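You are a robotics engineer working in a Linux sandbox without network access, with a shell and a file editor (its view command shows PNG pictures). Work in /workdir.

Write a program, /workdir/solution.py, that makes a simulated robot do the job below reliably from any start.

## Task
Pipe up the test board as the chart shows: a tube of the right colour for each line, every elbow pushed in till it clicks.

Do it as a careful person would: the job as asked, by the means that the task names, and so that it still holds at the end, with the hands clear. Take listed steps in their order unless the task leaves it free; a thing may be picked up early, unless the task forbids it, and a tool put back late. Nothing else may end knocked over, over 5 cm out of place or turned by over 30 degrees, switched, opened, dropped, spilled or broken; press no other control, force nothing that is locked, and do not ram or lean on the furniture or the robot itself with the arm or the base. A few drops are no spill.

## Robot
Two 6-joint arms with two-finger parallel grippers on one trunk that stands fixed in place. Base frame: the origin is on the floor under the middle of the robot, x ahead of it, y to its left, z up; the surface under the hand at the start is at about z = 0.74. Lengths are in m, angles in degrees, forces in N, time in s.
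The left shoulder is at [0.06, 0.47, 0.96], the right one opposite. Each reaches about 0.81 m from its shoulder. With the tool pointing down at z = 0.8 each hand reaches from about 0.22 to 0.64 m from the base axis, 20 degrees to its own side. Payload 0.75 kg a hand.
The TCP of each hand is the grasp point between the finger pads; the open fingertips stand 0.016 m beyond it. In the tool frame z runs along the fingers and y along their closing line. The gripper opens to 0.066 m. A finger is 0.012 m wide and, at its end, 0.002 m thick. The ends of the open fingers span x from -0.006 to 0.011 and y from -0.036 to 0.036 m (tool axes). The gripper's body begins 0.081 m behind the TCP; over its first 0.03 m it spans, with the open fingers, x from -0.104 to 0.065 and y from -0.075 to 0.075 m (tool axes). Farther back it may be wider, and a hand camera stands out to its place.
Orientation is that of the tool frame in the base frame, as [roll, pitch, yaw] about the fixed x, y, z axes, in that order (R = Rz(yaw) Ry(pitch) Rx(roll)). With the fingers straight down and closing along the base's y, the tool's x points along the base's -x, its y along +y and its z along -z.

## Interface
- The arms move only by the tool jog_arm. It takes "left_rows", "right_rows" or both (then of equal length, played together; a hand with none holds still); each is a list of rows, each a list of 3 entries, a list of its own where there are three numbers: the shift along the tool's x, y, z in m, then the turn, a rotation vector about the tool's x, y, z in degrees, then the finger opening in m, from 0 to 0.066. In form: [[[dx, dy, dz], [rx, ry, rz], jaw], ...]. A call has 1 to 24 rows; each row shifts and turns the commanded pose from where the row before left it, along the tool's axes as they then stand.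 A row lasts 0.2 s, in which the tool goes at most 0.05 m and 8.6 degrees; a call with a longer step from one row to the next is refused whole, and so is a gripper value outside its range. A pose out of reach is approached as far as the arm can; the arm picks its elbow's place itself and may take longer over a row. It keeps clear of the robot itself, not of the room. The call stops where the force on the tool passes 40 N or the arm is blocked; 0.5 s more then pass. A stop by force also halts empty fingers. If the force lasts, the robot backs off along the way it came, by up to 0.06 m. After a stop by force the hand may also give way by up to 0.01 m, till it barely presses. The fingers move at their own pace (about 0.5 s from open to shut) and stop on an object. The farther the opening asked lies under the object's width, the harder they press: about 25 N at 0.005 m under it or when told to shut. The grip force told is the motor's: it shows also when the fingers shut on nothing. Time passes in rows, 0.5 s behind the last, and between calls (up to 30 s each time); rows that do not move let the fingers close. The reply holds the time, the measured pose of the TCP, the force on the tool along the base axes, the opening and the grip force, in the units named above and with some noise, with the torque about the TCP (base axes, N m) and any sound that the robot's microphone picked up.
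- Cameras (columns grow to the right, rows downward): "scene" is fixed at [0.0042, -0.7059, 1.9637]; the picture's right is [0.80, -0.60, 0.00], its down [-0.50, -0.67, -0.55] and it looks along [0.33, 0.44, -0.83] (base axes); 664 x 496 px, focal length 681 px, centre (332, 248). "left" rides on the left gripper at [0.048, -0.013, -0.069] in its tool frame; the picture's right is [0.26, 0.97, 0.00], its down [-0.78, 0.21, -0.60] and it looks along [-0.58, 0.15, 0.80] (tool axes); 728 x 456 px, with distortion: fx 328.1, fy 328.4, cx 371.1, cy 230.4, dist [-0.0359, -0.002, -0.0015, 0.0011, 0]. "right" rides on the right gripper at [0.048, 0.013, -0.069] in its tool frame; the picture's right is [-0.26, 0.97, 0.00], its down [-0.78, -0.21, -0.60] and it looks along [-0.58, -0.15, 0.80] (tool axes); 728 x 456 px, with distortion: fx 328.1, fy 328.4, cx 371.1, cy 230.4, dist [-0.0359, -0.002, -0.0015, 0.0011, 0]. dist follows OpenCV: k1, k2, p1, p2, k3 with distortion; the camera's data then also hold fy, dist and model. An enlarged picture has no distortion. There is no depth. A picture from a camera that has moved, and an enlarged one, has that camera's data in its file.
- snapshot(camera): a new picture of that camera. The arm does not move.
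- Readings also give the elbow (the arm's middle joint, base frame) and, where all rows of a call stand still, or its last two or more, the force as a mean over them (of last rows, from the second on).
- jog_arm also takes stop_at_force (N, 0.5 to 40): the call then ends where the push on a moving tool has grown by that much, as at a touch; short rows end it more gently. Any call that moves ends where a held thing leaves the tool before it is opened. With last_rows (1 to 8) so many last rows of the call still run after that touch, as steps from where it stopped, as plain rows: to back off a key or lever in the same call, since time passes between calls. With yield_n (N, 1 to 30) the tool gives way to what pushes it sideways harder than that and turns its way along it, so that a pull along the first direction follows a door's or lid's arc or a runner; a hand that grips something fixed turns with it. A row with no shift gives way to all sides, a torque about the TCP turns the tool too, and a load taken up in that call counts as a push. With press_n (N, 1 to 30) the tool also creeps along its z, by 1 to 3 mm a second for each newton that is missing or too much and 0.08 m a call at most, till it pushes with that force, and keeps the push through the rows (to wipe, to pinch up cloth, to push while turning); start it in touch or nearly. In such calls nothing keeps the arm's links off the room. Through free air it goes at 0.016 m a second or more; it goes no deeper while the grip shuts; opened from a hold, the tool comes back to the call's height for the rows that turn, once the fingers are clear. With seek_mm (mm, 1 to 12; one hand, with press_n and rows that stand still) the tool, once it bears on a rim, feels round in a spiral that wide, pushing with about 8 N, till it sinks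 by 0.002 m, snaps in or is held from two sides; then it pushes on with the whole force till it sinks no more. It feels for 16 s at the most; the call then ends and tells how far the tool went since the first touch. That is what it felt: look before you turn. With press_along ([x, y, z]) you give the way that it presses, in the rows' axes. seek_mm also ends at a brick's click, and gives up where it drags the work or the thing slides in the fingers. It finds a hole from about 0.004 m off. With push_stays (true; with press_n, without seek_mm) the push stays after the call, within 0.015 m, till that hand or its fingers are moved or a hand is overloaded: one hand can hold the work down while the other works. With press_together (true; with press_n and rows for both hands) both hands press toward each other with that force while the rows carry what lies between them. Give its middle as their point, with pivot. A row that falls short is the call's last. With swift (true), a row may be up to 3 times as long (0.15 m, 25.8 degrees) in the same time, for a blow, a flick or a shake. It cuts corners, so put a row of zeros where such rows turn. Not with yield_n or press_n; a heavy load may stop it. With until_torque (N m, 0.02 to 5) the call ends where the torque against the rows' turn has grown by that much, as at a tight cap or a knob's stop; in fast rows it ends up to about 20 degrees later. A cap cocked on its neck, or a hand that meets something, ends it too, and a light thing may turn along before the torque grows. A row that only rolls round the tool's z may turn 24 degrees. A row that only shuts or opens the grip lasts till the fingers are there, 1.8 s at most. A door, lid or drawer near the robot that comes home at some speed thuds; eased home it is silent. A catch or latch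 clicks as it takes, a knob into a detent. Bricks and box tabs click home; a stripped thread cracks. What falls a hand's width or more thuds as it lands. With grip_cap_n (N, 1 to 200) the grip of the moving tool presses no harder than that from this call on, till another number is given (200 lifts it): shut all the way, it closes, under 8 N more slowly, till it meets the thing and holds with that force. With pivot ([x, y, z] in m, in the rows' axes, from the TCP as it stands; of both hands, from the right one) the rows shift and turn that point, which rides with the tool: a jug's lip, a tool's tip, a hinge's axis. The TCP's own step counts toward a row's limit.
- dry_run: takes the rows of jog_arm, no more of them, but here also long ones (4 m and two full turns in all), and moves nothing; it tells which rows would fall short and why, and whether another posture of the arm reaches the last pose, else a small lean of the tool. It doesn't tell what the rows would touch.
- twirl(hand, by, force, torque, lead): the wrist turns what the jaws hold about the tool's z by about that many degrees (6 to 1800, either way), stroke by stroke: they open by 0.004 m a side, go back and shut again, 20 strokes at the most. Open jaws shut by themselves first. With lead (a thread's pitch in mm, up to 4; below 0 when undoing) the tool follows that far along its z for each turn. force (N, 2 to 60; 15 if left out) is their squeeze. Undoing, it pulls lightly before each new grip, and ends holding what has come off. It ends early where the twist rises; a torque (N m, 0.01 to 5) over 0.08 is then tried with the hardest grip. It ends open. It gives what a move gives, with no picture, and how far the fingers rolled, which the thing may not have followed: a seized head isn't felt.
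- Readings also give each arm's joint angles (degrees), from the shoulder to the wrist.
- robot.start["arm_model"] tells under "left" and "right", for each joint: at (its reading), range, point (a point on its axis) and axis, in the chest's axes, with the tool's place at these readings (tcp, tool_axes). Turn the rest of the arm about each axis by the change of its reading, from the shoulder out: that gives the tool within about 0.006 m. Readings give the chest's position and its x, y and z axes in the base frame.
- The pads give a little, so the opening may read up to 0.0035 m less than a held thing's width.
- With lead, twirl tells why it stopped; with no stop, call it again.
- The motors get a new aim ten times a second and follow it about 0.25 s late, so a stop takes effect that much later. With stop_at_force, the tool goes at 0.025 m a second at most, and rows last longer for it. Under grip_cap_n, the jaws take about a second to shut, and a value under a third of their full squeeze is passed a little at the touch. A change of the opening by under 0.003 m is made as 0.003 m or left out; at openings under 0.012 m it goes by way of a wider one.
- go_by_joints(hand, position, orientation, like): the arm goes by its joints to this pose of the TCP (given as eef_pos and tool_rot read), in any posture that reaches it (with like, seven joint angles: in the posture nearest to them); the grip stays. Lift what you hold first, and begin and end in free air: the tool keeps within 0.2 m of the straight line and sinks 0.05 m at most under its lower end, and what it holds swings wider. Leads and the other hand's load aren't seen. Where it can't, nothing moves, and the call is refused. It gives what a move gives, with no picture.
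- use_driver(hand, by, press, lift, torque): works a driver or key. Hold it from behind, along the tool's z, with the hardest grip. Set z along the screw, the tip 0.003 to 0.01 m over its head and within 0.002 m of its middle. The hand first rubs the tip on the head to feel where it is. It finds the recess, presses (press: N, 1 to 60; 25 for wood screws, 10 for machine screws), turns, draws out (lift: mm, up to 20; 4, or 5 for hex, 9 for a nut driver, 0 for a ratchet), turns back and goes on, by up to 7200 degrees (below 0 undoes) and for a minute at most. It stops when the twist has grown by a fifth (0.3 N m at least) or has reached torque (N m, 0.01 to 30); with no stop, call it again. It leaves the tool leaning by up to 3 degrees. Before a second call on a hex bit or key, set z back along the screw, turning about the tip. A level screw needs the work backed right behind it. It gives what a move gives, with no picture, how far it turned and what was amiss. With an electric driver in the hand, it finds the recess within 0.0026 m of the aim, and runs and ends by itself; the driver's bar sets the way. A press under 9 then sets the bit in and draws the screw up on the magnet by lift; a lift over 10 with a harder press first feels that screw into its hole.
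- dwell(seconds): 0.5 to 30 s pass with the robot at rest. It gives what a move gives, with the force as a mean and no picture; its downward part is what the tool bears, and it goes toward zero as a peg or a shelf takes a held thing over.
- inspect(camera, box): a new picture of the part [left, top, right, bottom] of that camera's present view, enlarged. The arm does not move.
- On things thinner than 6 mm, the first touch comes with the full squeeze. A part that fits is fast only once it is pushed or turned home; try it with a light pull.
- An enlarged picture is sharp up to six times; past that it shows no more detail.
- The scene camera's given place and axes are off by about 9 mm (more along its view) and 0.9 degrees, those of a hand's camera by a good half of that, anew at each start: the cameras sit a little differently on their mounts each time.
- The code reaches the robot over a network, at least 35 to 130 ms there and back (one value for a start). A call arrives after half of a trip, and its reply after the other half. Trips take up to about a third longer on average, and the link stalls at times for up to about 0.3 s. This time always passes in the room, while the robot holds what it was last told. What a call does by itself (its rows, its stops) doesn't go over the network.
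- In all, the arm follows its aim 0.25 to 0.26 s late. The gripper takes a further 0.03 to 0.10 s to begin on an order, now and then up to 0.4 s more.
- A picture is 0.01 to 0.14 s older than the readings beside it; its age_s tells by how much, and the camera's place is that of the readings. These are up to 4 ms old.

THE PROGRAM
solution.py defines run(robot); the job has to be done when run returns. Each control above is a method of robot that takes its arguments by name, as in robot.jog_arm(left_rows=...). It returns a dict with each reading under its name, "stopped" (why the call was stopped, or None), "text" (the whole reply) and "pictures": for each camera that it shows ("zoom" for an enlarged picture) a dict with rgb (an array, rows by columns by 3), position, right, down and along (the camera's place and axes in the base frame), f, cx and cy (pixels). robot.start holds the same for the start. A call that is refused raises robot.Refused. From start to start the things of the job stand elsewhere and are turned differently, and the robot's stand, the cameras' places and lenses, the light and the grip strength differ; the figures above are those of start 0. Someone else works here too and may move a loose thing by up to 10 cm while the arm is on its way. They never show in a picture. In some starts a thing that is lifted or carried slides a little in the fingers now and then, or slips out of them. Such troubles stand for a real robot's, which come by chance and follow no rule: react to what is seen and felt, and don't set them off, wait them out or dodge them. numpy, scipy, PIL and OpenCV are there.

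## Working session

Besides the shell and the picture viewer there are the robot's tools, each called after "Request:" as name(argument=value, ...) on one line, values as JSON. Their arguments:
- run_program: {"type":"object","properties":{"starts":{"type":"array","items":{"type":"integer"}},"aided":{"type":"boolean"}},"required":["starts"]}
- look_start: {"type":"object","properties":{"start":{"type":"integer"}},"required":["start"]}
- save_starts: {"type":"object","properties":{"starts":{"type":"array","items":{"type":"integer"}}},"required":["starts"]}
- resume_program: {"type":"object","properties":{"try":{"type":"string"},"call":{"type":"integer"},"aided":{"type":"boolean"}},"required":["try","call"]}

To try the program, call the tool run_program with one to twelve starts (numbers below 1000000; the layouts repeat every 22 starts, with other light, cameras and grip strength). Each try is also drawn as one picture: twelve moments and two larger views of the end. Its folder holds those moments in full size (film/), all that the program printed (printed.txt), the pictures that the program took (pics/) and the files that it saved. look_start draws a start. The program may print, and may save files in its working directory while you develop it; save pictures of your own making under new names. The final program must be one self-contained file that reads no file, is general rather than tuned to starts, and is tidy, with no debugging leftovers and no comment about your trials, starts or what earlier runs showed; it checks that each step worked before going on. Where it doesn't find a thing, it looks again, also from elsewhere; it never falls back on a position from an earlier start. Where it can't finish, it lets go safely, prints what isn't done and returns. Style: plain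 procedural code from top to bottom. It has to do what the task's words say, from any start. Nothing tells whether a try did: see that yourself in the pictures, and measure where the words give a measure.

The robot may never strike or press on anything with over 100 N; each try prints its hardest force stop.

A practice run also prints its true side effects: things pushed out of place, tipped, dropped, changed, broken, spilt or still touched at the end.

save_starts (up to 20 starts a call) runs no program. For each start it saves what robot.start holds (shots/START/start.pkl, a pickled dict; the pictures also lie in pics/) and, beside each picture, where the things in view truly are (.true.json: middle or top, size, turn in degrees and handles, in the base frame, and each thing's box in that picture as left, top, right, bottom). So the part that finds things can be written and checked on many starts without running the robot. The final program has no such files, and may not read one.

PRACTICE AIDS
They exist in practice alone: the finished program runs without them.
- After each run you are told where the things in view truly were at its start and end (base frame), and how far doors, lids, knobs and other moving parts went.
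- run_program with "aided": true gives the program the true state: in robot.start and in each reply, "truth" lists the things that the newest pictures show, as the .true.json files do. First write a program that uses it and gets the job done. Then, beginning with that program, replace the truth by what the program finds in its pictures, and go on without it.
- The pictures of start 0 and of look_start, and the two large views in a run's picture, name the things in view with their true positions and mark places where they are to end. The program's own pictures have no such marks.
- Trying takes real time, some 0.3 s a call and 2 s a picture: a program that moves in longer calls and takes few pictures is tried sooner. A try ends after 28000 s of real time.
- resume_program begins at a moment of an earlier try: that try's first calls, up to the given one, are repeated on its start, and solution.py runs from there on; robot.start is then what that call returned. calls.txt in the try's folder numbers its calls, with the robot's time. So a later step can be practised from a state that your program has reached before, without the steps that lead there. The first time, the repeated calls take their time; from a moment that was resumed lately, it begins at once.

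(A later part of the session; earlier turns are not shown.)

```bash
cd /workdir && cat src/g_take.py
```

```text
# ---------------------------------------------------------------- taking an elbow in the air

WIDTH = {"body": 0.013, "stem": 0.006, "tube": 0.004}
GRIPPED = {"body": np.zeros(3), "stem": np.array([0, 0, 0.028])}  # where the fingers close, in an elbow's frame
CORE = np.array([(0, 0, z) for z in (-4, 5, 13, 19, 24, 29)] + [(9, 0, 0), (16, 0, 0)]) / 1000
HANGING = 0.2  # how far under one outlet the tube's other elbow hangs
LEAD = np.outer([0.02, 0.03, 0.042, 0.056], [1, 0, 0]), np.array([0.006, 0.009, 0.013, 0.018])  # where its tube may run
AROUND = np.vstack([np.zeros(3), np.eye(3), -np.eye(3)])


def pause(seconds):
    take_readings(world.robot.dwell(seconds=seconds))


def body_grasps(leans):
    """Tool poses, in an elbow's frame, that hold its body and leave the stem on the camera's side."""
    rot = turn(1, leans) @ turn(2, np.where(leans > 0, np.pi, 0))
    return frame(rot, -0.007 * rot[..., 2])


def stem_grasps():
    """Tool poses, in an elbow's frame, that hold its stem, and how much less good each one is."""
    slants, bearings, rolls = (v.ravel() * DEG for v in np.meshgrid([20, 40, 60, 75], np.arange(0, 360, 30), [180, 0]))
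    rot = turn(2, bearings) @ turn(1, np.pi + slants) @ turn(2, rolls)
    return (frame(rot, GRIPPED["stem"] - (0.013 - 0.003 * np.sin(slants))[:, None] * rot[..., 2]),
            np.abs(slants - 40 * DEG) + (slants > 70 * DEG) + 0.6 * (rolls == 0) + 3 * np.maximum(0, -rot[:, 0, 2]))


def backed_off(pose, distance):
    return shifted(pose, -np.asarray(distance)[..., None] * pose[..., :3, 2])


def hand_at(hand, poses, jaw):
    balls = hand_balls(hand, jaw)
    return place(poses, balls[:, :3]), balls[:, 3]


def clash_costs(taker, poses, jaw):
    """How close the hand, at these poses and on its way in, comes to the other hand as it is now."""
    other = hand_at(OTHER[taker], tool(OTHER[taker]), opening(OTHER[taker]))
    near, far = (ball_gaps(hand_at(taker, backed_off(poses, back), jaw), other) for back in (0, 0.05))
    bodies = ball_gaps(*[[part[..., FINGER_BALLS:, :], radii[FINGER_BALLS:]] for part, radii in (hand_at(taker, poses, jaw), other)])
    return np.where((near > 0.0025) & (np.minimum(far, bodies) > 0.012), 150 * np.maximum(0, 0.008 - near), np.inf)


def view_postures(hand, points, distance, eyes_before=(), dip=15, fixed={}):
    """Postures from which a camera sees points, about `dip` degrees below it and from a new side."""
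    draw, grip, middle = world.dice.uniform, world.grip[hand], points.mean(axis=0)
    poses = aim_camera(hand, middle, distance * draw(0.85, 1.15, 5000), draw(10, 105, 5000) * DEG,
                       outward(hand, middle) + draw(-100, 100, 5000) * DEG, draw(-np.pi, np.pi, 5000),
                       draw(0.25, 0.45, (5000, 1)), draw(-0.65, 0.65, (5000, 1)) if grip else 0)
    poses = poses[np.isfinite(posture_cost(hand, poses)[1])]
    eyes = (poses @ world.mount[hand])[:, :3, 3]
    own = hand_balls(hand, opening(hand))[:FINGER_BALLS]
    if grip:
        own = np.vstack([own, np.column_stack([place(grip.elbow, CORE), np.full(len(CORE), 0.007)]),
                         np.column_stack([place(grip.elbow, LEAD[0]), LEAD[1]])])
    q, shown = fixed.get(OTHER[hand], joints(OTHER[hand])), world.grip[OTHER[hand]]
    hidden = (is_hidden(eyes, points, (place(poses, own[:, :3]), own[:, 3] + 0.002))
              | is_hidden(eyes, points, arm_balls(OTHER[hand], q)))
    if shown and shown.kind != "tube":
        hidden |= is_hidden(eyes, points, (place(forward(OTHER[hand], q) @ shown.elbow, LEAD[0]), LEAD[1]))
    costs = 3 * (np.arcsin(unit(eyes - middle)[:, 2]) - dip * DEG) ** 2 + 4 * hidden.mean(axis=1)
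    for eye_before in eyes_before:
        costs += 3 * np.maximum(0, np.abs(unit(middle - eyes) @ unit(middle - eye_before)) - 0.65)
    return best_postures({hand: poses}, costs + restlessness(len(costs)), 0.025, fixed)


def look_at(hand, points, distance, eyes_before=(), dip=15):
    go_to_first(view_postures(hand, points, distance, eyes_before, dip), "look at the elbow")


def restlessness(count):
    """Chance costs that grow with each mishap, so that a step is not tried the same way again."""
    return world.dice.uniform(0, 0.05 + min(world.mishaps, 3), count)


def eye(hand):
    return camera_at(hand, joints(hand))[:3, 3]


def thickness(views, colour, points):
    """For each view, how deep the points lie within what has that colour."""
    depths = []
    for view in views:
        pixels = project(view, points)
        depth = sample(depth_in(has_colour(view, colour)), pixels) * pixel_size(view, points)
        depths.append(np.where(in_picture(view, pixels), depth, -0.01))
    return np.array(depths)


def elbow_votes(view, points):
    """For each point: 1 if the view shows something as thick as an elbow there, -1 if not, 0 if it cannot tell."""
    pixels, scale = project(view, points), pixel_size(view, points)
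    inside = depth_in(has_colour(view, world.colour))
    size = 2 * int(0.01 / max(np.median(scale), 0.0002)) + 1
    depth, widest = (sample(image, pixels) * scale for image in (inside, cv2.dilate(inside, np.ones((size, size)))))
    votes = np.clip((depth - 0.003) / 0.002, -1, 1)
    dark = sample(softened(view).max(axis=-1), pixels) < 55
    return np.where((votes < 0) & dark, -0.3, votes) * (in_picture(view, pixels) & (scale > 0) & ((widest < 0.011) | (votes < 0)))


def search_space(middle, reach):
    """Points within reach of `middle` at which a free elbow of the tube in work can be."""
    points = lattice(middle, (reach,) * 3, 0.004).reshape(-1, 3)
    points = points[length(points - middle) < reach]
    possible = room_distance(points) > 0.004
    for port in world.filled:
        possible &= length(points - seat_of(port) + BULK[2] * UP) > 0.017
    for hand in holders():
        possible &= length(points - outlet(hand, joints(hand))) < TUBE_LENGTH - 0.015
        if world.grip[hand].kind != "tube":
            possible &= length(points - place(held_elbow(hand), BULK)) > 0.024
    return points[possible]


def wait_till_still(hand, colour, point):
    """Wait till a hanging elbow has stopped swinging."""
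    for _ in range(6):
        views = []
        for _ in range(3):
            views.append(close_up(hand, point, 0.06) or snapshot(hand))
            time.sleep(0.15)
        scale = pixel_size(views[0], point)
        depths = [depth_in(has_colour(view, colour)) * scale for view in views]
        thick = (depths[0] > 0.002) & (depths[0] < 0.007)
        swing = max(np.percentile(np.abs(depth - depths[0])[thick], 85) for depth in depths[1:]) if thick.any() else 0
        note("swing", swing)
        if swing < 0.001:
            return
        pause(np.clip(swing * 2000, 3, 15))


def find_elbow(hand, middle, reach, dip=15):
    """The pose of the elbow that is within `reach` of `middle`, and points of the tube near it."""
    points, colour = search_space(middle, reach), world.colour
    if not len(points):
        raise Setback("there is no room for the elbow where it should be")
    score, views, details, spot = -0.5 * (length(points - middle) / reach) ** 2, [], [], middle
    set_jaw(hand, JAW_OPEN)
    for count in range(9):
        sure = count > 1 and score.max() > 1.1
        look_at(hand, spot + (0.02 if sure else min(reach, 0.05)) * AROUND, 0.18 if sure or reach < 0.03 else 0.28,
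                [view.pose[:3, 3] for view in views[-2:]], dip)
        if not views:
            wait_till_still(hand, colour, middle)
        views.append(snapshot(hand))
        details.append(views[-1])
        score += elbow_votes(views[-1], points)
        spot = points[(score > score.max() - 0.5) & (length(points - points[score.argmax()]) < 0.018)].mean(axis=0)
        note("spot", spot - middle, score.max())
        if score.max() < 1.1:
            continue
        details[-1] = close_up(hand, spot, 0.04) or views[-1]
        shown = [view for view in details if thickness([view], colour, spot[None]).min() > 0.001][-3:]
        if len(shown) == 3:
            elbow, share = sharpen_elbow(shown, colour, match_elbow(shown, colour, any_way_round(spot)))
            note("hanging", 0, share, elbow[:3, 3], "stem", elbow[:3, 2], "arm", elbow[:3, 0], views=shown, elbow=elbow)
            if share > 0.76 - 0.04 * min(count, 6):
                around = lattice(spot + [0, 0, 0.02], (0.06, 0.06, 0.07), 0.0025).reshape(-1, 3)
                around = around[length(around - place(elbow, BULK)) > 0.022]
                return elbow, around[thickness(views[-3:], colour, around).min(axis=0) > 0]
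            score[length(points - spot) < 0.025] -= 1.5 * (share < 0.3)
    note("LOST", views=views, elbow=frame(origin=middle))
    raise Setback("the elbow was not found")


def arrange(taker, shown, elbows, show_costs, grasps, grasp_costs, jaw, upward=3):
    """Choose among poses of the holding hand, each with the elbow's pose, and among grasps for the other."""
    holder = OTHER[taker]
    held, held_cost = posture_cost(holder, shown)
    held_cost = show_costs + np.where(show_costs < 0, 0, held_cost + 0.15 * length(held - joints(holder)))
    usable = np.nonzero(np.isfinite(held_cost))[0]
    usable = usable[(load_slack({holder: held[usable]}, [holder]) > -lenience()) | (show_costs[usable] < 0)]
    poses = elbows[usable, None] @ grasps
    (at, at_cost), (before, before_cost) = posture_cost(taker, poses), posture_cost(taker, backed_off(poses, 0.05))
    cost = grasp_costs + restlessness(len(grasps)) + at_cost + before_cost + upward * np.maximum(0, poses[..., 2, 2]) + held_cost[usable, None]
    order = np.argsort(cost, axis=None)[:min(np.isfinite(cost).sum(), 3000)]
    for first in range(0, len(order), 100):
        m, g = np.unravel_index(order[first:first + 100], cost.shape)
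        near, far = ({holder: held[usable[m]], taker: q[m, g]} for q in (at, before))
        bodies = [(middles[:, FINGER_BALLS:], radii[FINGER_BALLS:]) for middles, radii in (arm_balls(hand, near[hand]) for hand in HANDS)]
        free = ((gaps_at(near, {taker: jaw}) > 0.0025) & (gaps_at(far, {taker: jaw}) > 0.012) & (ball_gaps(*bodies) > 0.012)
                & (np.minimum(*[room_gaps(balls) for balls in bodies]) > 0.04) & (load_slack(far, [taker]) > -lenience()))
        if free.any():
            n = free.argmax()
            note("arranged", usable[m[n]], g[n], cost[m[n], g[n]], "taker z", poses[m[n], g[n], :3, 2], "holder z", shown[usable[m[n]], :3, 2])
            return usable[m[n]], grasps[g[n]]
    raise Setback("no way to take the elbow was found")


def meeting_points(count, low=False):
    """Places over the board where both hands can work on an elbow; low ones for a hanging end."""
    if world.anchor is not None:
        return world.anchor + world.dice.uniform([-0.13, -0.13, 0.07], [0.06, 0.13, 0.18], (count, 3))
    return world.dice.uniform([0.34, -0.09, 1.07], [0.47, 0.09, 1.17], (count, 3)) - 0.18 * low * UP


def tube_costs(hand, grasps, jaw, seen, source):
    """How much the tube is in each grasp's way, given points on it and where it comes from, in the elbow's frame."""
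    seen, chord = seen[::len(seen) // 150 + 1], np.linspace(0, source, 16)
    chord = chord[length(chord) > 0.07]
    tube = np.vstack([seen, chord, source]), np.concatenate([np.zeros(len(seen)), np.full(len(chord), 0.02), [0]])
    gaps = np.min([ball_gaps(hand_at(hand, backed_off(grasps, back), jaw), tube) for back in (0, 0.015, 0.03, 0.05)], axis=0)
    return 300 * np.maximum(0, 0.007 - gaps)


def refit(views, expected):
    """The pose of an elbow that is about as expected, and the share of its outline that fits."""
    views = [view for view in views if view]
    if not views:
        return expected, 0
    fit = sharpen_elbow(views, world.colour, expected, expected)
    if fit[1] < 0.8:
        guesses = expected @ nudge(world.dice.normal(0, [0.15] * 3 + [0.003] * 3, (30, 6)))
        match = match_elbow(views, world.colour, guesses, expected, (60, 3e5))
        fit = max(fit, sharpen_elbow(views, world.colour, match, expected), key=lambda fit: fit[1])
    note("refit", fit[1], "shift", (inverse(expected) @ fit[0])[:3, 3] * 1000, "turn", rotvec(expected[:3, :3].T @ fit[0][:3, :3]) / DEG, views=views, elbow=fit[0])
    return fit


def squared_up(kind, elbow):
    """An elbow's pose in the tool's frame once the closing fingers have turned and centred it."""
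    closing = np.eye(3)[1]
    across = elbow[:3, 1] * np.sign(elbow[1, 1]) if kind == "body" else unit(closing - elbow[1, 2] * elbow[:3, 2])
    rot = Rotation.from_rotvec(unit(np.cross(across, closing)) * angle_between(across, closing)).as_matrix() @ elbow[:3, :3]
    return frame(rot, place(elbow, GRIPPED[kind]) * [1, 0, 1] - rot @ GRIPPED[kind])


def held_elbow(hand):
    return tool(hand) @ world.grip[hand].elbow


def hold(hand, kind, elbow):
    world.grip[hand] = Record(kind=kind, elbow=elbow, outlet=place(elbow, OUTLET), way=elbow[:3, 0], spent=0)


def holders():
    return [hand for hand in HANDS if world.grip[hand]]


def let_go(hand, back=0.05):
    """Open a hand and draw it back along its fingers."""
    if world.grip[hand]:
        world.grip[hand], world.hanging = None, -HANGING * UP
    set_jaw(hand, min(opening(hand) + 0.014, JAW_OPEN))
    for distance in (back, 0.6 * back, 0.3 * back):
        path = straight(hand, backed_off(tool(hand), distance))
        if path is not None:
            return follow({hand: path}, stride=0.02)


def check_grips():
    for hand in holders():
        if opening(hand) < WIDTH[world.grip[hand].kind] - 0.0032:
            world.strayed |= holders() == [hand]
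            let_go(hand)
            raise Setback(f"the tube slipped out of the {hand} hand")


def views_of_held(holder):
    return [close_up(hand, place(held_elbow(holder), [0, 0, 0.012]), 0.03) for hand in HANDS]


def see_held(holder, views):
    """Measure anew how the elbow sits in a hand."""
    check_grips()
    grip = world.grip[holder]
    elbow, share = refit(views, tool(holder) @ squared_up(grip.kind, grip.elbow))
    if share < 0.3:
        raise Setback("the elbow is not in the fingers as it should be")
    hold(holder, grip.kind, inverse(tool(holder)) @ elbow)


def close_on(taker, elbow, grasp, kind):
    """Go in from where the hand waits, look once more, and close on the elbow."""
    waiting, spot = tool(taker), place(elbow, GRIPPED[kind])
    glide(taker, backed_off(elbow @ grasp, 0.013), stride=0.015)
    seen, share = refit([close_up(taker, place(elbow, [0, 0, 0.012]), 0.035)], elbow)
    shift, sight = place(seen, GRIPPED[kind]) - spot, unit(spot - eye(taker))
    note("last", share, "along", shift @ sight * 1000, "across", length(np.cross(shift, sight)) * 1000, kind)
    shift -= 0.6 * sight * (shift @ sight)
    if share < 0.4 or length(shift) > 0.008:
        glide(taker, waiting, stride=0.015)
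        raise Setback("the elbow is not where it was")
    elbow = shifted(elbow, shift)
    glide(taker, elbow @ grasp, stride=0.008)
    settle(taker, elbow @ grasp, 0.0013, 3)
    note("settled", misfit(tool(taker), elbow @ grasp)[0])
    expected = squared_up(kind, inverse(tool(taker)) @ elbow)
    set_jaw(taker, 0)
    note("opening", opening(taker))
    if not -0.0028 < opening(taker) - WIDTH[kind] < 0.0012:
        let_go(taker)
        raise Setback("the fingers missed the elbow")
    hold(taker, kind, expected)


def take_standing(hand, elbow, tube):
    """Take an elbow that stands in a hole by its body, given points on its tube."""
    grasps, jaw = body_grasps(np.array([-50, -40, -30, -20, -10, 10, 20, 30, 40, 50]) * DEG), WIDTH["body"] + 0.014
    grasps = np.concatenate([grasps, grasps @ frame(turn(2, np.pi))])
    poses = elbow @ grasps
    q, costs = posture_cost(hand, poses)
    costs += (posture_cost(hand, backed_off(poses, 0.05))[1] + 300 * np.maximum(0, 0.008 - room_gaps(arm_balls(hand, q, jaw)))
              + (np.arange(20) >= 10) + 2 * np.abs(grasps[:, 0, 2] - 0.4) + restlessness(20))
    if len(tube):
        costs += 300 * np.maximum(0, 0.003 - ball_gaps(hand_at(hand, poses, jaw), (tube, np.zeros(len(tube)))))
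    set_jaw(hand, jaw)
    choice = go_to_first(best_postures({hand: backed_off(poses, 0.05)}, costs), "the standing elbow")
    close_on(hand, elbow, grasps[choice], "body")


def free_end(holder, hangs):
    """The middle and the reach of the space in which a free end of the held tube must be."""
    grip = world.grip[holder]
    if hangs:
        return outlet(holder, joints(holder)) + world.hanging, 0.17
    return place(tool(holder), 0.35 * grip.stub + 0.65 * grip.outlet) - 0.012 * UP, grip.spent + 0.025


def take_free_end(taker, kind, grasps, costs, hangs):
    """Take the elbow that hangs from the other hand, or else the one that sticks out of it."""
    holder, jaw = OTHER[taker], WIDTH[kind] + 0.022
    for _ in range(5):
        check_grips()
        elbow, tube = find_elbow(taker, *free_end(holder, hangs))
        now = tool(holder)
        if hangs:
            world.hanging = elbow[:3, 3] - outlet(holder, joints(holder))
        in_way = tube_costs(taker, grasps, jaw, place(inverse(elbow), tube), place(inverse(elbow), outlet(holder, joints(holder))))
        in_way += clash_costs(taker, elbow @ grasps, jaw)
        swivel, lean = turn(2, world.dice.uniform(-np.pi, np.pi, 2000)), world.dice.normal(0, [0.4, 0.4, 0], (2000, 3))
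        spots = meeting_points(2000, hangs)
        swivel[0], lean[0], spots[0] = np.eye(3), 0, elbow[:3, 3]
        turned = swivel @ Rotation.from_rotvec(lean).as_matrix()
        carried = swivel if hangs else turned
        shown = frame(turned @ now[:3, :3], spots - carried @ (elbow[:3, 3] - now[:3, 3]))
        elbows = frame(carried @ elbow[:3, :3], spots)
        choice, grasp = arrange(taker, shown, elbows, np.append(-1.5, length(lean[1:])), grasps, costs + in_way, jaw,
                                0.5 if hangs else 3)
        if choice == 0:
            set_jaw(taker, jaw)
            travel(taker, backed_off(elbow @ grasp, 0.05))
            return close_on(taker, elbow, grasp, kind)
        make_room(taker)
        travel(holder, shown[choice], stride=0.02)
        if hangs:
            world.hanging = elbows[choice, :3, 3] - outlet(holder, joints(holder))
    raise Setback("the elbow does not hang as needed")


def take_over(taker, kind, grasps, costs):
    """Take the elbow out of the other hand."""
    holder, jaw = OTHER[taker], WIDTH[kind] + 0.018
    set_jaw(taker, jaw)
    look_at(taker, place(held_elbow(holder), CORE), 0.17, [eye(holder)])
    see_held(holder, views_of_held(holder))
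    elbows = frame(Rotation.random(6000, random_state=world.dice).as_matrix(), meeting_points(6000))
    shown = elbows @ inverse(world.grip[holder].elbow)
    toward = -UP if world.anchor is None else unit(world.anchor - elbows[:, :3, 3])
    costs = costs + clash_costs(taker, held_elbow(holder) @ grasps, jaw)
    choice, grasp = arrange(taker, shown, elbows, 1 - np.sum(elbows[:, :3, 0] * toward, axis=1), grasps, costs, jaw)
    waiting = backed_off(elbows[choice] @ grasp, 0.05)
    if not go({holder: solve_joints(holder, shown[choice])[0], taker: solve_joints(taker, waiting)[0]}, stride=0.03):
        make_room(taker)
        travel(holder, shown[choice], stride=0.03)
        travel(taker, waiting)
    see_held(holder, views_of_held(holder))
    close_on(taker, held_elbow(holder), grasp, kind)
    let_go(holder)
```

```bash
cd /workdir && cat src/h_pick.py src/i_insert.py
```

```text
# ---------------------------------------------------------------- picking a tube up

PICK_JAW = 0.022


def survey(area):
    """Find the tubes in an area; on a hand's side, first where they were last."""
    aims, known, views = table_points(area, 0.03), world.tubes[area], []
    if known and area != "board":
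        lines = np.vstack([tube.line[::3] for tube in known])
        aims = aims[length(aims[:, None, :2] - lines[:, :2]).min(axis=1) < 0.05]
    for hand in pickers(area):
        park(OTHER[hand])
        own = aims[SIDE[hand] * (aims[:, 1] - world.board[1, 3]) < 0.1] if area == "board" else aims
        views += look_over(hand, own, 7 if known or area == "board" else 10)
    if area == "board" and "pop" in world.heard:
        world.heard.discard("pop")
        for line in world.lines:
            maps = [stack_maps(view, [has_colour(view, line.colour)]) for view in views]
            world.filled -= {port for port in line.ports if evidence(views, maps, seat_of(port)[None])[0].max() < 0.5}
    world.tubes[area] = find_tubes(views, table_points(area, 0.004), 0.064 if area == "board" else 0.04)
    world.last_survey = area
    note("tubes", area, *[f"{tube.colour}:{tube.score:.0f}{'*' * len(tube.ports)}" for tube in world.tubes[area]], keep=views if area == "board" else None)
    if area != "board" and len(world.tubes[area]) < len(known):
        world.tubes[area] = []
        survey(area)


def pickers(area):
    return HANDS if area == "board" else [area]


def tube_balls(tubes):
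    """Balls that fill tubes and their elbows."""
    middles = np.vstack([tube.line for tube in tubes])
    return middles, np.concatenate([np.r_[0.014, np.full(len(tube.line) - 2, 0.0025), 0.014] for tube in tubes])


def burden(tube, tubes):
    """How many of the other tubes lie on this one."""
    own, count = tube_balls([tube]), 0
    for other in tubes:
        middles, radii = tube_balls([other])
        offsets = middles - own[0][:, None]
        over = length(offsets[..., :2]) < np.maximum(radii, own[1][:, None]) + 0.002
        count += other is not tube and bool(np.any(over & (offsets[..., 2] > 0.0005)))
    return count


def finger_costs(hand, poses, jaws, others):
    """How much the balls `others` are in the way of a hand that comes down to poses and closes."""
    gaps = []
    for back, jaw in [(0.04, jaws[0]), (0.02, jaws[0])] + [(0, jaw) for jaw in jaws]:
        gaps.append(ball_gaps(hand_at(hand, backed_off(poses, back), jaw), others))
    return 400 * np.maximum(0, 0.004 - np.min(gaps, axis=0))


def tube_grasp(hand, tube, tubes):
    """The best way to pinch a tube near one of its elbows."""
    line = tube.line.copy()
    line[2:-2] = (line[1:-3] + 2 * line[2:-2] + line[3:-1]) / 4
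    choices = []
    for path in [line] if tube.ports else [line, line[::-1]]:
        for n in range(4, min(22, len(path) - 6)):
            along = unit(path[n + 1] - path[n - 1])
            across = unit(np.cross(along, UP))
            pitch, lean, flip = (v.ravel() * DEG for v in np.meshgrid(np.arange(-45, 46, 15), np.arange(-30, 31, 15), [0, 180]))
            rot = np.column_stack([along, across, np.cross(along, across)]) @ turn(0, lean) @ turn(1, pitch) @ turn(2, flip)
            poses = frame(rot, path[n] - (TIP - 0.007) * rot[..., 2])
            balls = hand_balls(hand, PICK_JAW)
            sunk = np.maximum(0, TABLE_Z - (place(poses, balls[:, :3])[..., 2] - balls[:, 3]).min(axis=1))
            poses = backed_off(poses, sunk / np.maximum(-rot[:, 2, 2], 0.3))
            cost = (abs(STUB + (n - 1) * STEP - 0.05) / 0.03 + 300 * max(0, 0.04 - length(path[n] - path[0]))
                    + 1.5 * angle_between(path[n + 2] - path[n], path[n] - path[n - 2]) + 1.5 * pitch ** 2 + lean ** 2
                    + 2 * (1 + rot[:, 2, 2]) + 0.3 * (flip > 0) + 150 * sunk + 1500 * np.maximum(0, sunk - 0.006)
                    + posture_cost(hand, poses)[1] + posture_cost(hand, shifted(poses, 0.05 * UP))[1])
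            middles, radii = tube_balls(tubes)
            foreign = (length(middles - path[n]) > 0.02) | (length(middles[:, None] - path[n - 3:n + 6]).min(axis=1) > 0.002)
            for k in np.argsort(cost)[:4]:
                if np.isfinite(cost[k]):
                    gap = room_gaps(arm_balls(hand, solve_joints(hand, shifted(poses[k], 0.01 * UP))[0], PICK_JAW))
                    total = (cost[k] + 600 * max(0, 0.006 - gap) + world.dice.uniform(0, 0.1 + world.mishaps)
                             + finger_costs(hand, poses[k], (PICK_JAW, 0.012, 0.004), (middles[foreign], radii[foreign])))
                    choices.append(Record(cost=total, pose=poses[k], path=path, at=n, low=sunk[k] > 0.003))
    return min(choices, key=lambda choice: choice.cost, default=Record(cost=np.inf))


def tube_offset(hand, grasp):
    """How far to the side of the fingers' middle the hand's camera sees the tube; None if it is gone."""
    view = close_up(hand, grasp.path[grasp.at], 0.04)
    if view is None:
        return 0
    shifts = np.arange(-0.008, 0.0081, 0.0005)
    points = grasp.path[grasp.at - 2:grasp.at + 3] + shifts[:, None, None] * grasp.pose[:3, 1]
    depth = np.minimum(thickness([view], world.colour, points)[0], 0.002).mean(axis=1)
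    note("offset", shifts[depth.argmax()], depth.max(), image=view.rgb[..., ::-1])
    return shifts[depth.argmax()] if depth.max() > -0.001 else None


def come_down(hand, pose):
    """Go down to a pose, or till the fingertips rest lightly on what is under them."""
    free = world.reply[hand + "_ft_force"][2]
    for _ in range(2):
        glide(hand, pose, stride=0.006)
        push = world.reply[hand + "_ft_force"][2] - free
        if push > 12:
            glide(hand, shifted(tool(hand), 0.0003 * UP), stride=0.006)
        if push > 6 or tool(hand)[2, 3] < pose[2, 3] + 0.002:
            break


def unrack(hand, tube):
    """Lift one of a tube's elbows out of the hole it stands in and lay it down; False if none stands in one."""
    for end in sorted((tube.line[0], tube.line[-1])[:2 - len(tube.ports)], key=lambda end: -end[2]):
        spot = place(inverse(world.board), end)
        if end[2] > TABLE_Z + 0.028 and (abs(spot[0]) > 0.18 or length((spot - PORT_POINTS) * FLAT).min() < 0.008):
            elbow, points = find_elbow(hand, end, 0.018, 40)
            if elbow[2, 2] < -0.95:
                take_standing(hand, elbow, points)
                try:
                    glide(hand, shifted(tool(hand), 0.024 * UP), stride=0.006)
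                    glide(hand, shifted(tool(hand), 0.035 * elbow[:3, 0]), stride=0.01)
                finally:
                    let_go(hand)
                return True
    return False


def pinch(hand, grasp):
    """Pinch a tube where it lies; returns how the hand holds it."""
    set_jaw(hand, PICK_JAW)
    travel(hand, backed_off(grasp.pose, 0.06))
    glide(hand, backed_off(grasp.pose, 0.025), stride=0.02)
    offset = tube_offset(hand, grasp)
    if offset is None:
        glide(hand, backed_off(grasp.pose, 0.06))
        raise Setback("the tube is no longer where it was")
    pose = shifted(grasp.pose, offset * grasp.pose[:3, 1])
    settle(hand, backed_off(pose, 0.015), 0.002, 2)
    come_down(hand, shifted(pose, -0.002 * grasp.low * UP))
    note("down", place(inverse(pose), tool(hand)[:3, 3]), grasp.low, grasp.cost)
    set_jaw(hand, 0)
    if not 0.001 < opening(hand) < 0.0045:
        let_go(hand)
        raise Setback("the fingers missed the tube")
    stub, before, spot, after = place(inverse(tool(hand)), grasp.path[[0, grasp.at - 1, grasp.at, grasp.at + 1]])
    way = unit(after - before)
    return Record(kind="tube", outlet=spot * [1, 0, 1] + 0.02 * way, way=way, stub=stub, spent=STEP * grasp.at + 0.007)


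def peel(hand, way, far):
    """Peel the pinched tube off the table toward its far end, till it hangs from the hand."""
    draw = world.dice.uniform
    glide(hand, shifted(tool(hand), 0.05 * UP), stride=0.015)
    spots = draw([0.3, -0.3, 0], [0.6, 0.3, 0], (3000, 3)) + [0, -0.2 * SIDE[hand], TABLE_Z + 0.33]
    poses = tool_pose(spots, draw(0, 70, 3000) * DEG, outward(hand, far) + draw(-1, 1, 3000), draw(-np.pi, np.pi, 3000))
    lower, lower_costs = posture_cost(hand, shifted(poses, -0.14 * UP))
    costs = 25 * length((spots - far)[:, :2]) + lower_costs + (poses[:, :3, :3] @ way)[:, 2]
    top = go_to_first(((n, {hand: lower[n]}) for n, _ in best_postures({hand: poses}, costs)), "lift the tube", stride=0.025)
    glide(hand, poses[top], stride=0.02)


def pick(hand, grasp):
    """Pick a tube up; if it will not come, put it back."""
    grip, spot = pinch(hand, grasp), tool(hand)
    try:
        if world.anchor is None:
            peel(hand, grip.way, grasp.path[-1])
        else:
            glide(hand, shifted(spot, 0.05 * UP + 0.025 * unit(world.anchor - spot[:3, 3])), stride=0.01)
    except Setback:
        world.strayed = True
        go({hand: solve_joints(hand, shifted(spot, 0.025 * UP))[0]}, stride=0.02)
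        let_go(hand)
        raise
    world.grip[hand], world.hanging = grip, (grip.spent - HANGING - 0.03) * UP
    check_grips()


def present(hand):
    """Hold the tube over the board, with its short end toward the other hand."""
    draw, stub = world.dice.uniform, world.grip[hand].stub
    spots = meeting_points(3000)
    poses = tool_pose(spots, draw(20, 100, 3000) * DEG, outward(hand, spots.mean(axis=0)) + draw(-1, 1, 3000), draw(-np.pi, np.pi, 3000))
    poses = shifted(poses, spots - place(poses, stub))
    wanted = unit(world.shoulder[OTHER[hand]] - spots.mean(axis=0) + 0.3 * UP)
    costs = 2 * angle_between(poses[:, :3, :3] @ stub - poses[:, :3, 2] * TIP, wanted) ** 2 + restlessness(3000)
    go_to_first(best_postures({hand: poses}, costs - 15 * spots[:, 2] * (world.anchor is not None)), "show the tube", stride=0.025)


def bring_outlet(hand, spots, costs, purpose):
    """Bring the place where the tube leaves a hand to one of the spots, with the tube pointing down."""
    grip = world.grip[hand]
    poses = frame(Rotation.random(len(spots), random_state=world.dice).as_matrix())
    poses = shifted(poses, spots - place(poses, grip.outlet))
    costs = costs + 2 * poses[:, 2, :3] @ grip.way + 2 * np.maximum(0, poses[:, 2, 2] + 0.3) + restlessness(len(spots))
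    go_to_first(best_postures({hand: poses}, costs), purpose, stride=0.025)


def give_up_end(hand):
    """Raise the tube well over the board, and let the end that is in one hand drop."""
    draw, spots = world.dice.uniform, meeting_points(1000)
    spots = {OTHER[hand]: spots, hand: spots + draw([-0.1, 0, -0.12], [0.1, 0.2, 0], (1000, 3)) * [1, -SIDE[hand], 1]}
    poses = {side: forward(side, reach_with_wrist(side, spots[side], joints(side)[3:] * draw(0.6, 1, (1000, 3)))) for side in HANDS}
    go_to_first(best_postures(poses, np.zeros(1000)), None, stride=0.025)
    let_go(hand)


def put_down(hand):
    """Lay the held tube on the hand's side of the table; with one end seated, as far that way as it reaches."""
    draw = world.dice.uniform
    make_room(OTHER[hand])
    if world.anchor is None:
        spots = place(world.board, draw([0.22, 0.02, 0.25], [0.32, 0.1, 0.28], (4000, 3)) * [SIDE[hand], 1, 1])
        bring_outlet(hand, spots, 0, None)
        spots = tool(hand)[:3, 3] * FLAT + draw([-0.16, -0.03, TABLE_Z + 0.045], [-0.1, 0.03, TABLE_Z + 0.06], (2000, 3))
        world.grip[hand] = None
    else:
        spots = world.anchor + draw([-0.15, -0.17, 0.015], [0.1, 0.17, 0.04], (2000, 3))
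    poses = forward(hand, reach_with_wrist(hand, spots, joints(hand)[3:] * draw(0.3, 1, (2000, 3))))
    go_to_first(best_postures({hand: poses}, 8 * SIDE[hand] * spots[:, 1]), None, stride=0.02)
    let_go(hand)
    world.strayed |= abs(tool(hand)[1, 3] - world.board[1, 3]) < 0.2
    world.unsure.add(hand)
    world.tubes[hand] = []


# ---------------------------------------------------------------- pushing an elbow home

STIFFNESS = np.array([240, 240, 240, 90, 90, 30])  # of the joints, in N m per radian
BEARINGS = np.arange(0, 360, 5) * DEG
LEANS = np.array([30, 35, 40]) * DEG


def seatings(hand, port, elbow):
    """Tool poses that seat an elbow, held as given, in a port, one for each bearing of its arm; and their costs."""
    seats = frame(turn(2, BEARINGS) @ turn(0, np.pi), seat_of(port))
    poses = seats @ inverse(elbow)
    q, costs = posture_cost(hand, poses)
    middles, radii = arm_balls(hand, q, 0.026)
    gaps = room_distance(middles) - radii
    costs = 3 * (costs + posture_cost(hand, shifted(poses, 0.05 * UP))[1]) + 300 * np.maximum(0, 0.012 - gaps[:, FINGER_BALLS:].min(axis=1))
    for other in set(world.line.ports) - {port}:
        chord = seat_of(other) - place(seats, OUTLET)
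        if other in world.filled:
            costs += 100 * np.maximum(0, length(chord + 0.05 * UP) - SPAN + 0.01)
        costs += 4 * np.maximum(0, -np.sum(unit(chord) * seats[:, :3, 0], axis=1) - 0.3)
    tube = place(seats, np.linspace([0.01, 0, 0], [0.07, 0, 0], 13))
    for other in PORTS:
        if other != port:
            near = np.exp(-(length((tube - mouth(other))[..., :2]) / 0.015) ** 2) * np.linspace(1, 0.3, 13)
            costs = costs + (1 if other in world.filled else 5) * near.max(axis=1)
    return poses, np.where(gaps.min(axis=1) > -0.002, costs, np.inf)


def seating_cost(hand, port, elbow):
    """How hard it is to seat an elbow, held as given, going by the better of the bearings."""
    return np.minimum(np.sort(seatings(hand, port, elbow)[1])[:8], 10).mean()


def stretch():
    """Draw the tube straight between the hands, to take out the bends that it has kept."""
    draw = world.dice
    middles, rot = draw.uniform([0.33, -0.06, 0.92], [0.5, 0.06, 1.15], (20000, 3)), Rotation.random(20000, random_state=draw).as_matrix()
    poses, costs = {}, 0
    for hand, way in zip(HANDS, (0, np.pi)):
        awry = draw.normal(0, 0.3, (20000, 3)) * [0, 1, 1]
        end = frame(rot @ turn(2, way), middles) @ frame(turn(0, draw.uniform(-np.pi, np.pi, 20000)), (0.0015 - TAUT / 2, 0, 0))
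        poses[hand] = end @ frame(Rotation.from_rotvec(awry).as_matrix()) @ inverse(frame(origin=OUTLET)) @ inverse(world.grip[hand].elbow)
        costs = costs + 2 * length(awry) ** 2
    world.span = TAUT
    try:
        go_to_first(best_postures(poses, costs), "straighten the tube", stride=0.025)
    finally:
        world.span = SPAN


def over_port(hand, port):
    """Bring the elbow over a port, with the other hand's camera on it; returns the bearing of its arm."""
    poses, costs = seatings(hand, port, world.grip[hand].elbow)

    def choices():
        for n in np.argsort(costs + restlessness(len(costs)))[:30]:
            if np.isfinite(costs[n]):
                q = solve_joints(hand, shifted(poses[n], (SEATED + 0.04) * UP))[0]
                points = np.vstack([place(forward(hand, q) @ world.grip[hand].elbow, CORE[2:6]), mouth(port) + 0.006 * AROUND * FLAT])
                views = view_postures(OTHER[hand], points[:8], 0.21, [camera_at(hand, q)[:3, 3]], 35, {hand: q})
                for _, goals in itertools.islice(views, 1):
                    yield n, goals
    return BEARINGS[go_to_first(choices(), "port " + port, stride=0.03)]


def aligned_on(view, port):
    """A view, shifted so that the port's ring is exactly where the board's plan has it."""
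    if view is not None:
        rings = find_rings(view, frame(origin=mouth(port)), 0.016, 0.016, 0, 0.0004)
        note("ring", view.hand, rings[length(rings) < 0.004] * 1000)
        for ring in rings[length(rings) < 0.004][:1]:
            view.pose = shifted(view.pose, -ring)
    return view


def stem_tip(hand, port):
    """Where the tip of the held elbow's stem is, from a port's mouth."""
    return place(held_elbow(hand), STEM_TIP) - mouth(port)


def upright(hand, port, offset):
    """The tool pose that holds the elbow upright with the stem's tip at `offset` from a port's mouth."""
    elbow = frame(turn(2, world.bearing) @ turn(0, np.pi), mouth(port) + offset + STEM_TIP[2] * UP)
    return elbow @ inverse(world.grip[hand].elbow)


def press(hand, port, offset, force):
    """Bring the stem's tip to `offset` and lean on it with a force."""
    q, further = (solve_joints(hand, upright(hand, port, offset + way * unit(force)))[0] for way in (0, 0.002))
    tips = place(forward(hand, q + np.vstack([np.zeros(6), 1e-5 * np.eye(6)])) @ world.grip[hand].elbow, STEM_TIP)
    lean = (tips[1:] - tips[0]) @ force / 1e-5 / STIFFNESS
    lead = STICTION * np.clip((further - joints(hand)) / (0.15 * DEG), -1, 1) * np.any(force)
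    send({hand: (q - world.offset[hand] + sag(hand, q) + lead + lean)[None]}, stride=0.004, rest=1)
    note("press", offset * 1000, force, "tip", stem_tip(hand, port) * 1000, world.reply[hand + "_ft_force"])
    check_grips()


def see_at_port(hand, port):
    """Measure where the held elbow is from a port, with both cameras."""
    middle = (mouth(port) + held_elbow(hand)[:3, 3]) / 2
    see_held(hand, [aligned_on(close_up(side, middle, 0.04), port) for side in HANDS])


def brush_aside(hand, port):
    """Circle round a port with the stem, to push away any tube that runs over it."""
    start = world.dice.uniform(0, 2 * np.pi)
    circle = [0.013 * turn(2, start + angle)[:, 0] for angle in np.arange(0, 400, 30) * DEG]
    q, margin = solve_joints(hand, np.array([upright(hand, port, spot + 0.004 * UP) for spot in [0] + circle + [0]]))
    follow({hand: q[margin > -2 * DEG]}, stride=0.008)


def feel_for_bore(hand, port, stray):
    """Set the stem down on a port and slide it to and fro till it sinks in."""
    for height in (0.007, 0.003, 0.002, 0.002, 0.002):
        glide(hand, upright(hand, port, height * UP), stride=0.006)
        if height < 0.005 and length(stem_tip(hand, port)[:2]) < 0.0015:
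            break
    note("above", np.zeros(3), stem_tip(hand, port) * 1000)
    press(hand, port, stem_tip(hand, port) * FLAT, -3 * UP)
    rim = -0.0022
    for sweep in range(5):
        tip = stem_tip(hand, port)
        if tip[2] < rim:
            if length(tip[:2]) > 0.0045:
                break
            for force in (8, 12):
                press(hand, port, stem_tip(hand, port), -force * UP)
            tip = stem_tip(hand, port)
            if tip[2] < -0.0052:
                return True
            rim = tip[2]
        if sweep == 4 or tip[2] > 0.002 and sweep > 1:
            break
        through = world.dice.normal(0, stray * (sweep > 0), 3) * FLAT
        way = unit(through - tip * FLAT) * (length(tip[:2]) > 0.0015 or sweep > 0)
        press(hand, port, through + 0.001 * way + min(tip[2], 0) * UP, 1.5 * way - 4.5 * UP)
    return False


def enter(hand, port):
    """Put the held elbow's stem into the mouth of a port."""
    world.bearing = over_port(hand, port)
    see_held(hand, views_of_held(hand))
    for attempt in range(4):
        glide(hand, upright(hand, port, 0.014 * UP), stride=0.01)
        if attempt > 1 or port in world.stubborn:
            brush_aside(hand, port)
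        see_at_port(hand, port)
        if feel_for_bore(hand, port, 0.001 + 0.0003 * attempt):
            return
        glide(hand, upright(hand, port, stem_tip(hand, port) * FLAT + 0.008 * UP), stride=0.006)
    glide(hand, shifted(tool(hand), 0.04 * UP), stride=0.02)
    raise Setback(f"the stem did not find its way into port {port}")


def ease(hand):
    """Loosen the grip for a moment, so that the elbow can right itself in the bore."""
    jog({hand: [[[0, 0, 0], [0, 0, 0], 0]] * 3}, grip_cap_n=4)
    note("eased", opening(hand), world.reply[hand + "_grasp_force"])
    jog({hand: [[[0, 0, 0], [0, 0, 0], 0]] * 3}, grip_cap_n=200)
    note("regripped", opening(hand), world.reply[hand + "_grasp_force"])


def push_home(hand, port):
    """Push straight down with a growing force till the elbow clicks, righting it where it sticks; True if it did."""
    for attempt, forces in enumerate(((14, 17), (12, 16, 19), (12, 16, 20), (16, 20, 24))):
        if attempt or length(stem_tip(hand, port)[:2]) > 0.0015:
            if attempt > 1:
                ease(hand)
            see_at_port(hand, port)
            note("righted", attempt, stem_tip(hand, port) * 1000, held_elbow(hand)[:2, 2] / DEG)
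        over = stem_tip(hand, port) * FLAT
        for force in forces:
            if "snap" not in world.heard and -0.003 > stem_tip(hand, port)[2] > -SEATED - 0.002:
                press(hand, port, over + stem_tip(hand, port)[2] * UP, -force * UP)
        press(hand, port, stem_tip(hand, port), np.zeros(3))
        if "snap" in world.heard:
            return True
    world.stubborn.add(port)
    return False


def take_again(hand, port):
    """Take an elbow again that has slipped from the fingers and may be left standing in its port."""
    world.entered = False
    elbow, tube = find_elbow(hand, seat_of(port), 0.015, 40)
    if elbow[2, 2] > -0.95 or length(place(elbow, STEM_TIP) - mouth(port)) > 0.016:
        raise Setback(f"the elbow has come out of port {port}")
    world.entered, world.bearing = True, np.arctan2(elbow[1, 0], elbow[0, 0])
    take_standing(hand, elbow, tube)


def seat(hand, port):
    """Put the held elbow into a port, push it home and let go of it; or go on with that where it broke off."""
    if not world.entered:
        world.heard.discard("snap")
        enter(hand, port)
        world.entered = True
    elif not world.grip[hand] and "snap" not in world.heard:
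        take_again(hand, port)
    if "snap" in world.heard and world.grip[hand]:
        press(hand, port, stem_tip(hand, port), np.zeros(3))
    elif "snap" not in world.heard and not push_home(hand, port):
        glide(hand, shifted(tool(hand), 0.02 * UP), stride=0.006)
        check_grips()
        world.entered = False
        glide(hand, shifted(tool(hand), 0.03 * UP), stride=0.02)
        raise Setback(f"the elbow did not click into port {port}")
    world.filled.add(port)
    world.entered, world.grip[hand] = False, None
    world.anchor = None if world.filled.issuperset(world.line.ports) else seat_of(port)
    set_jaw(hand, 0.026)
    glide(hand, shifted(tool(hand), 0.05 * UP), stride=0.02)
```

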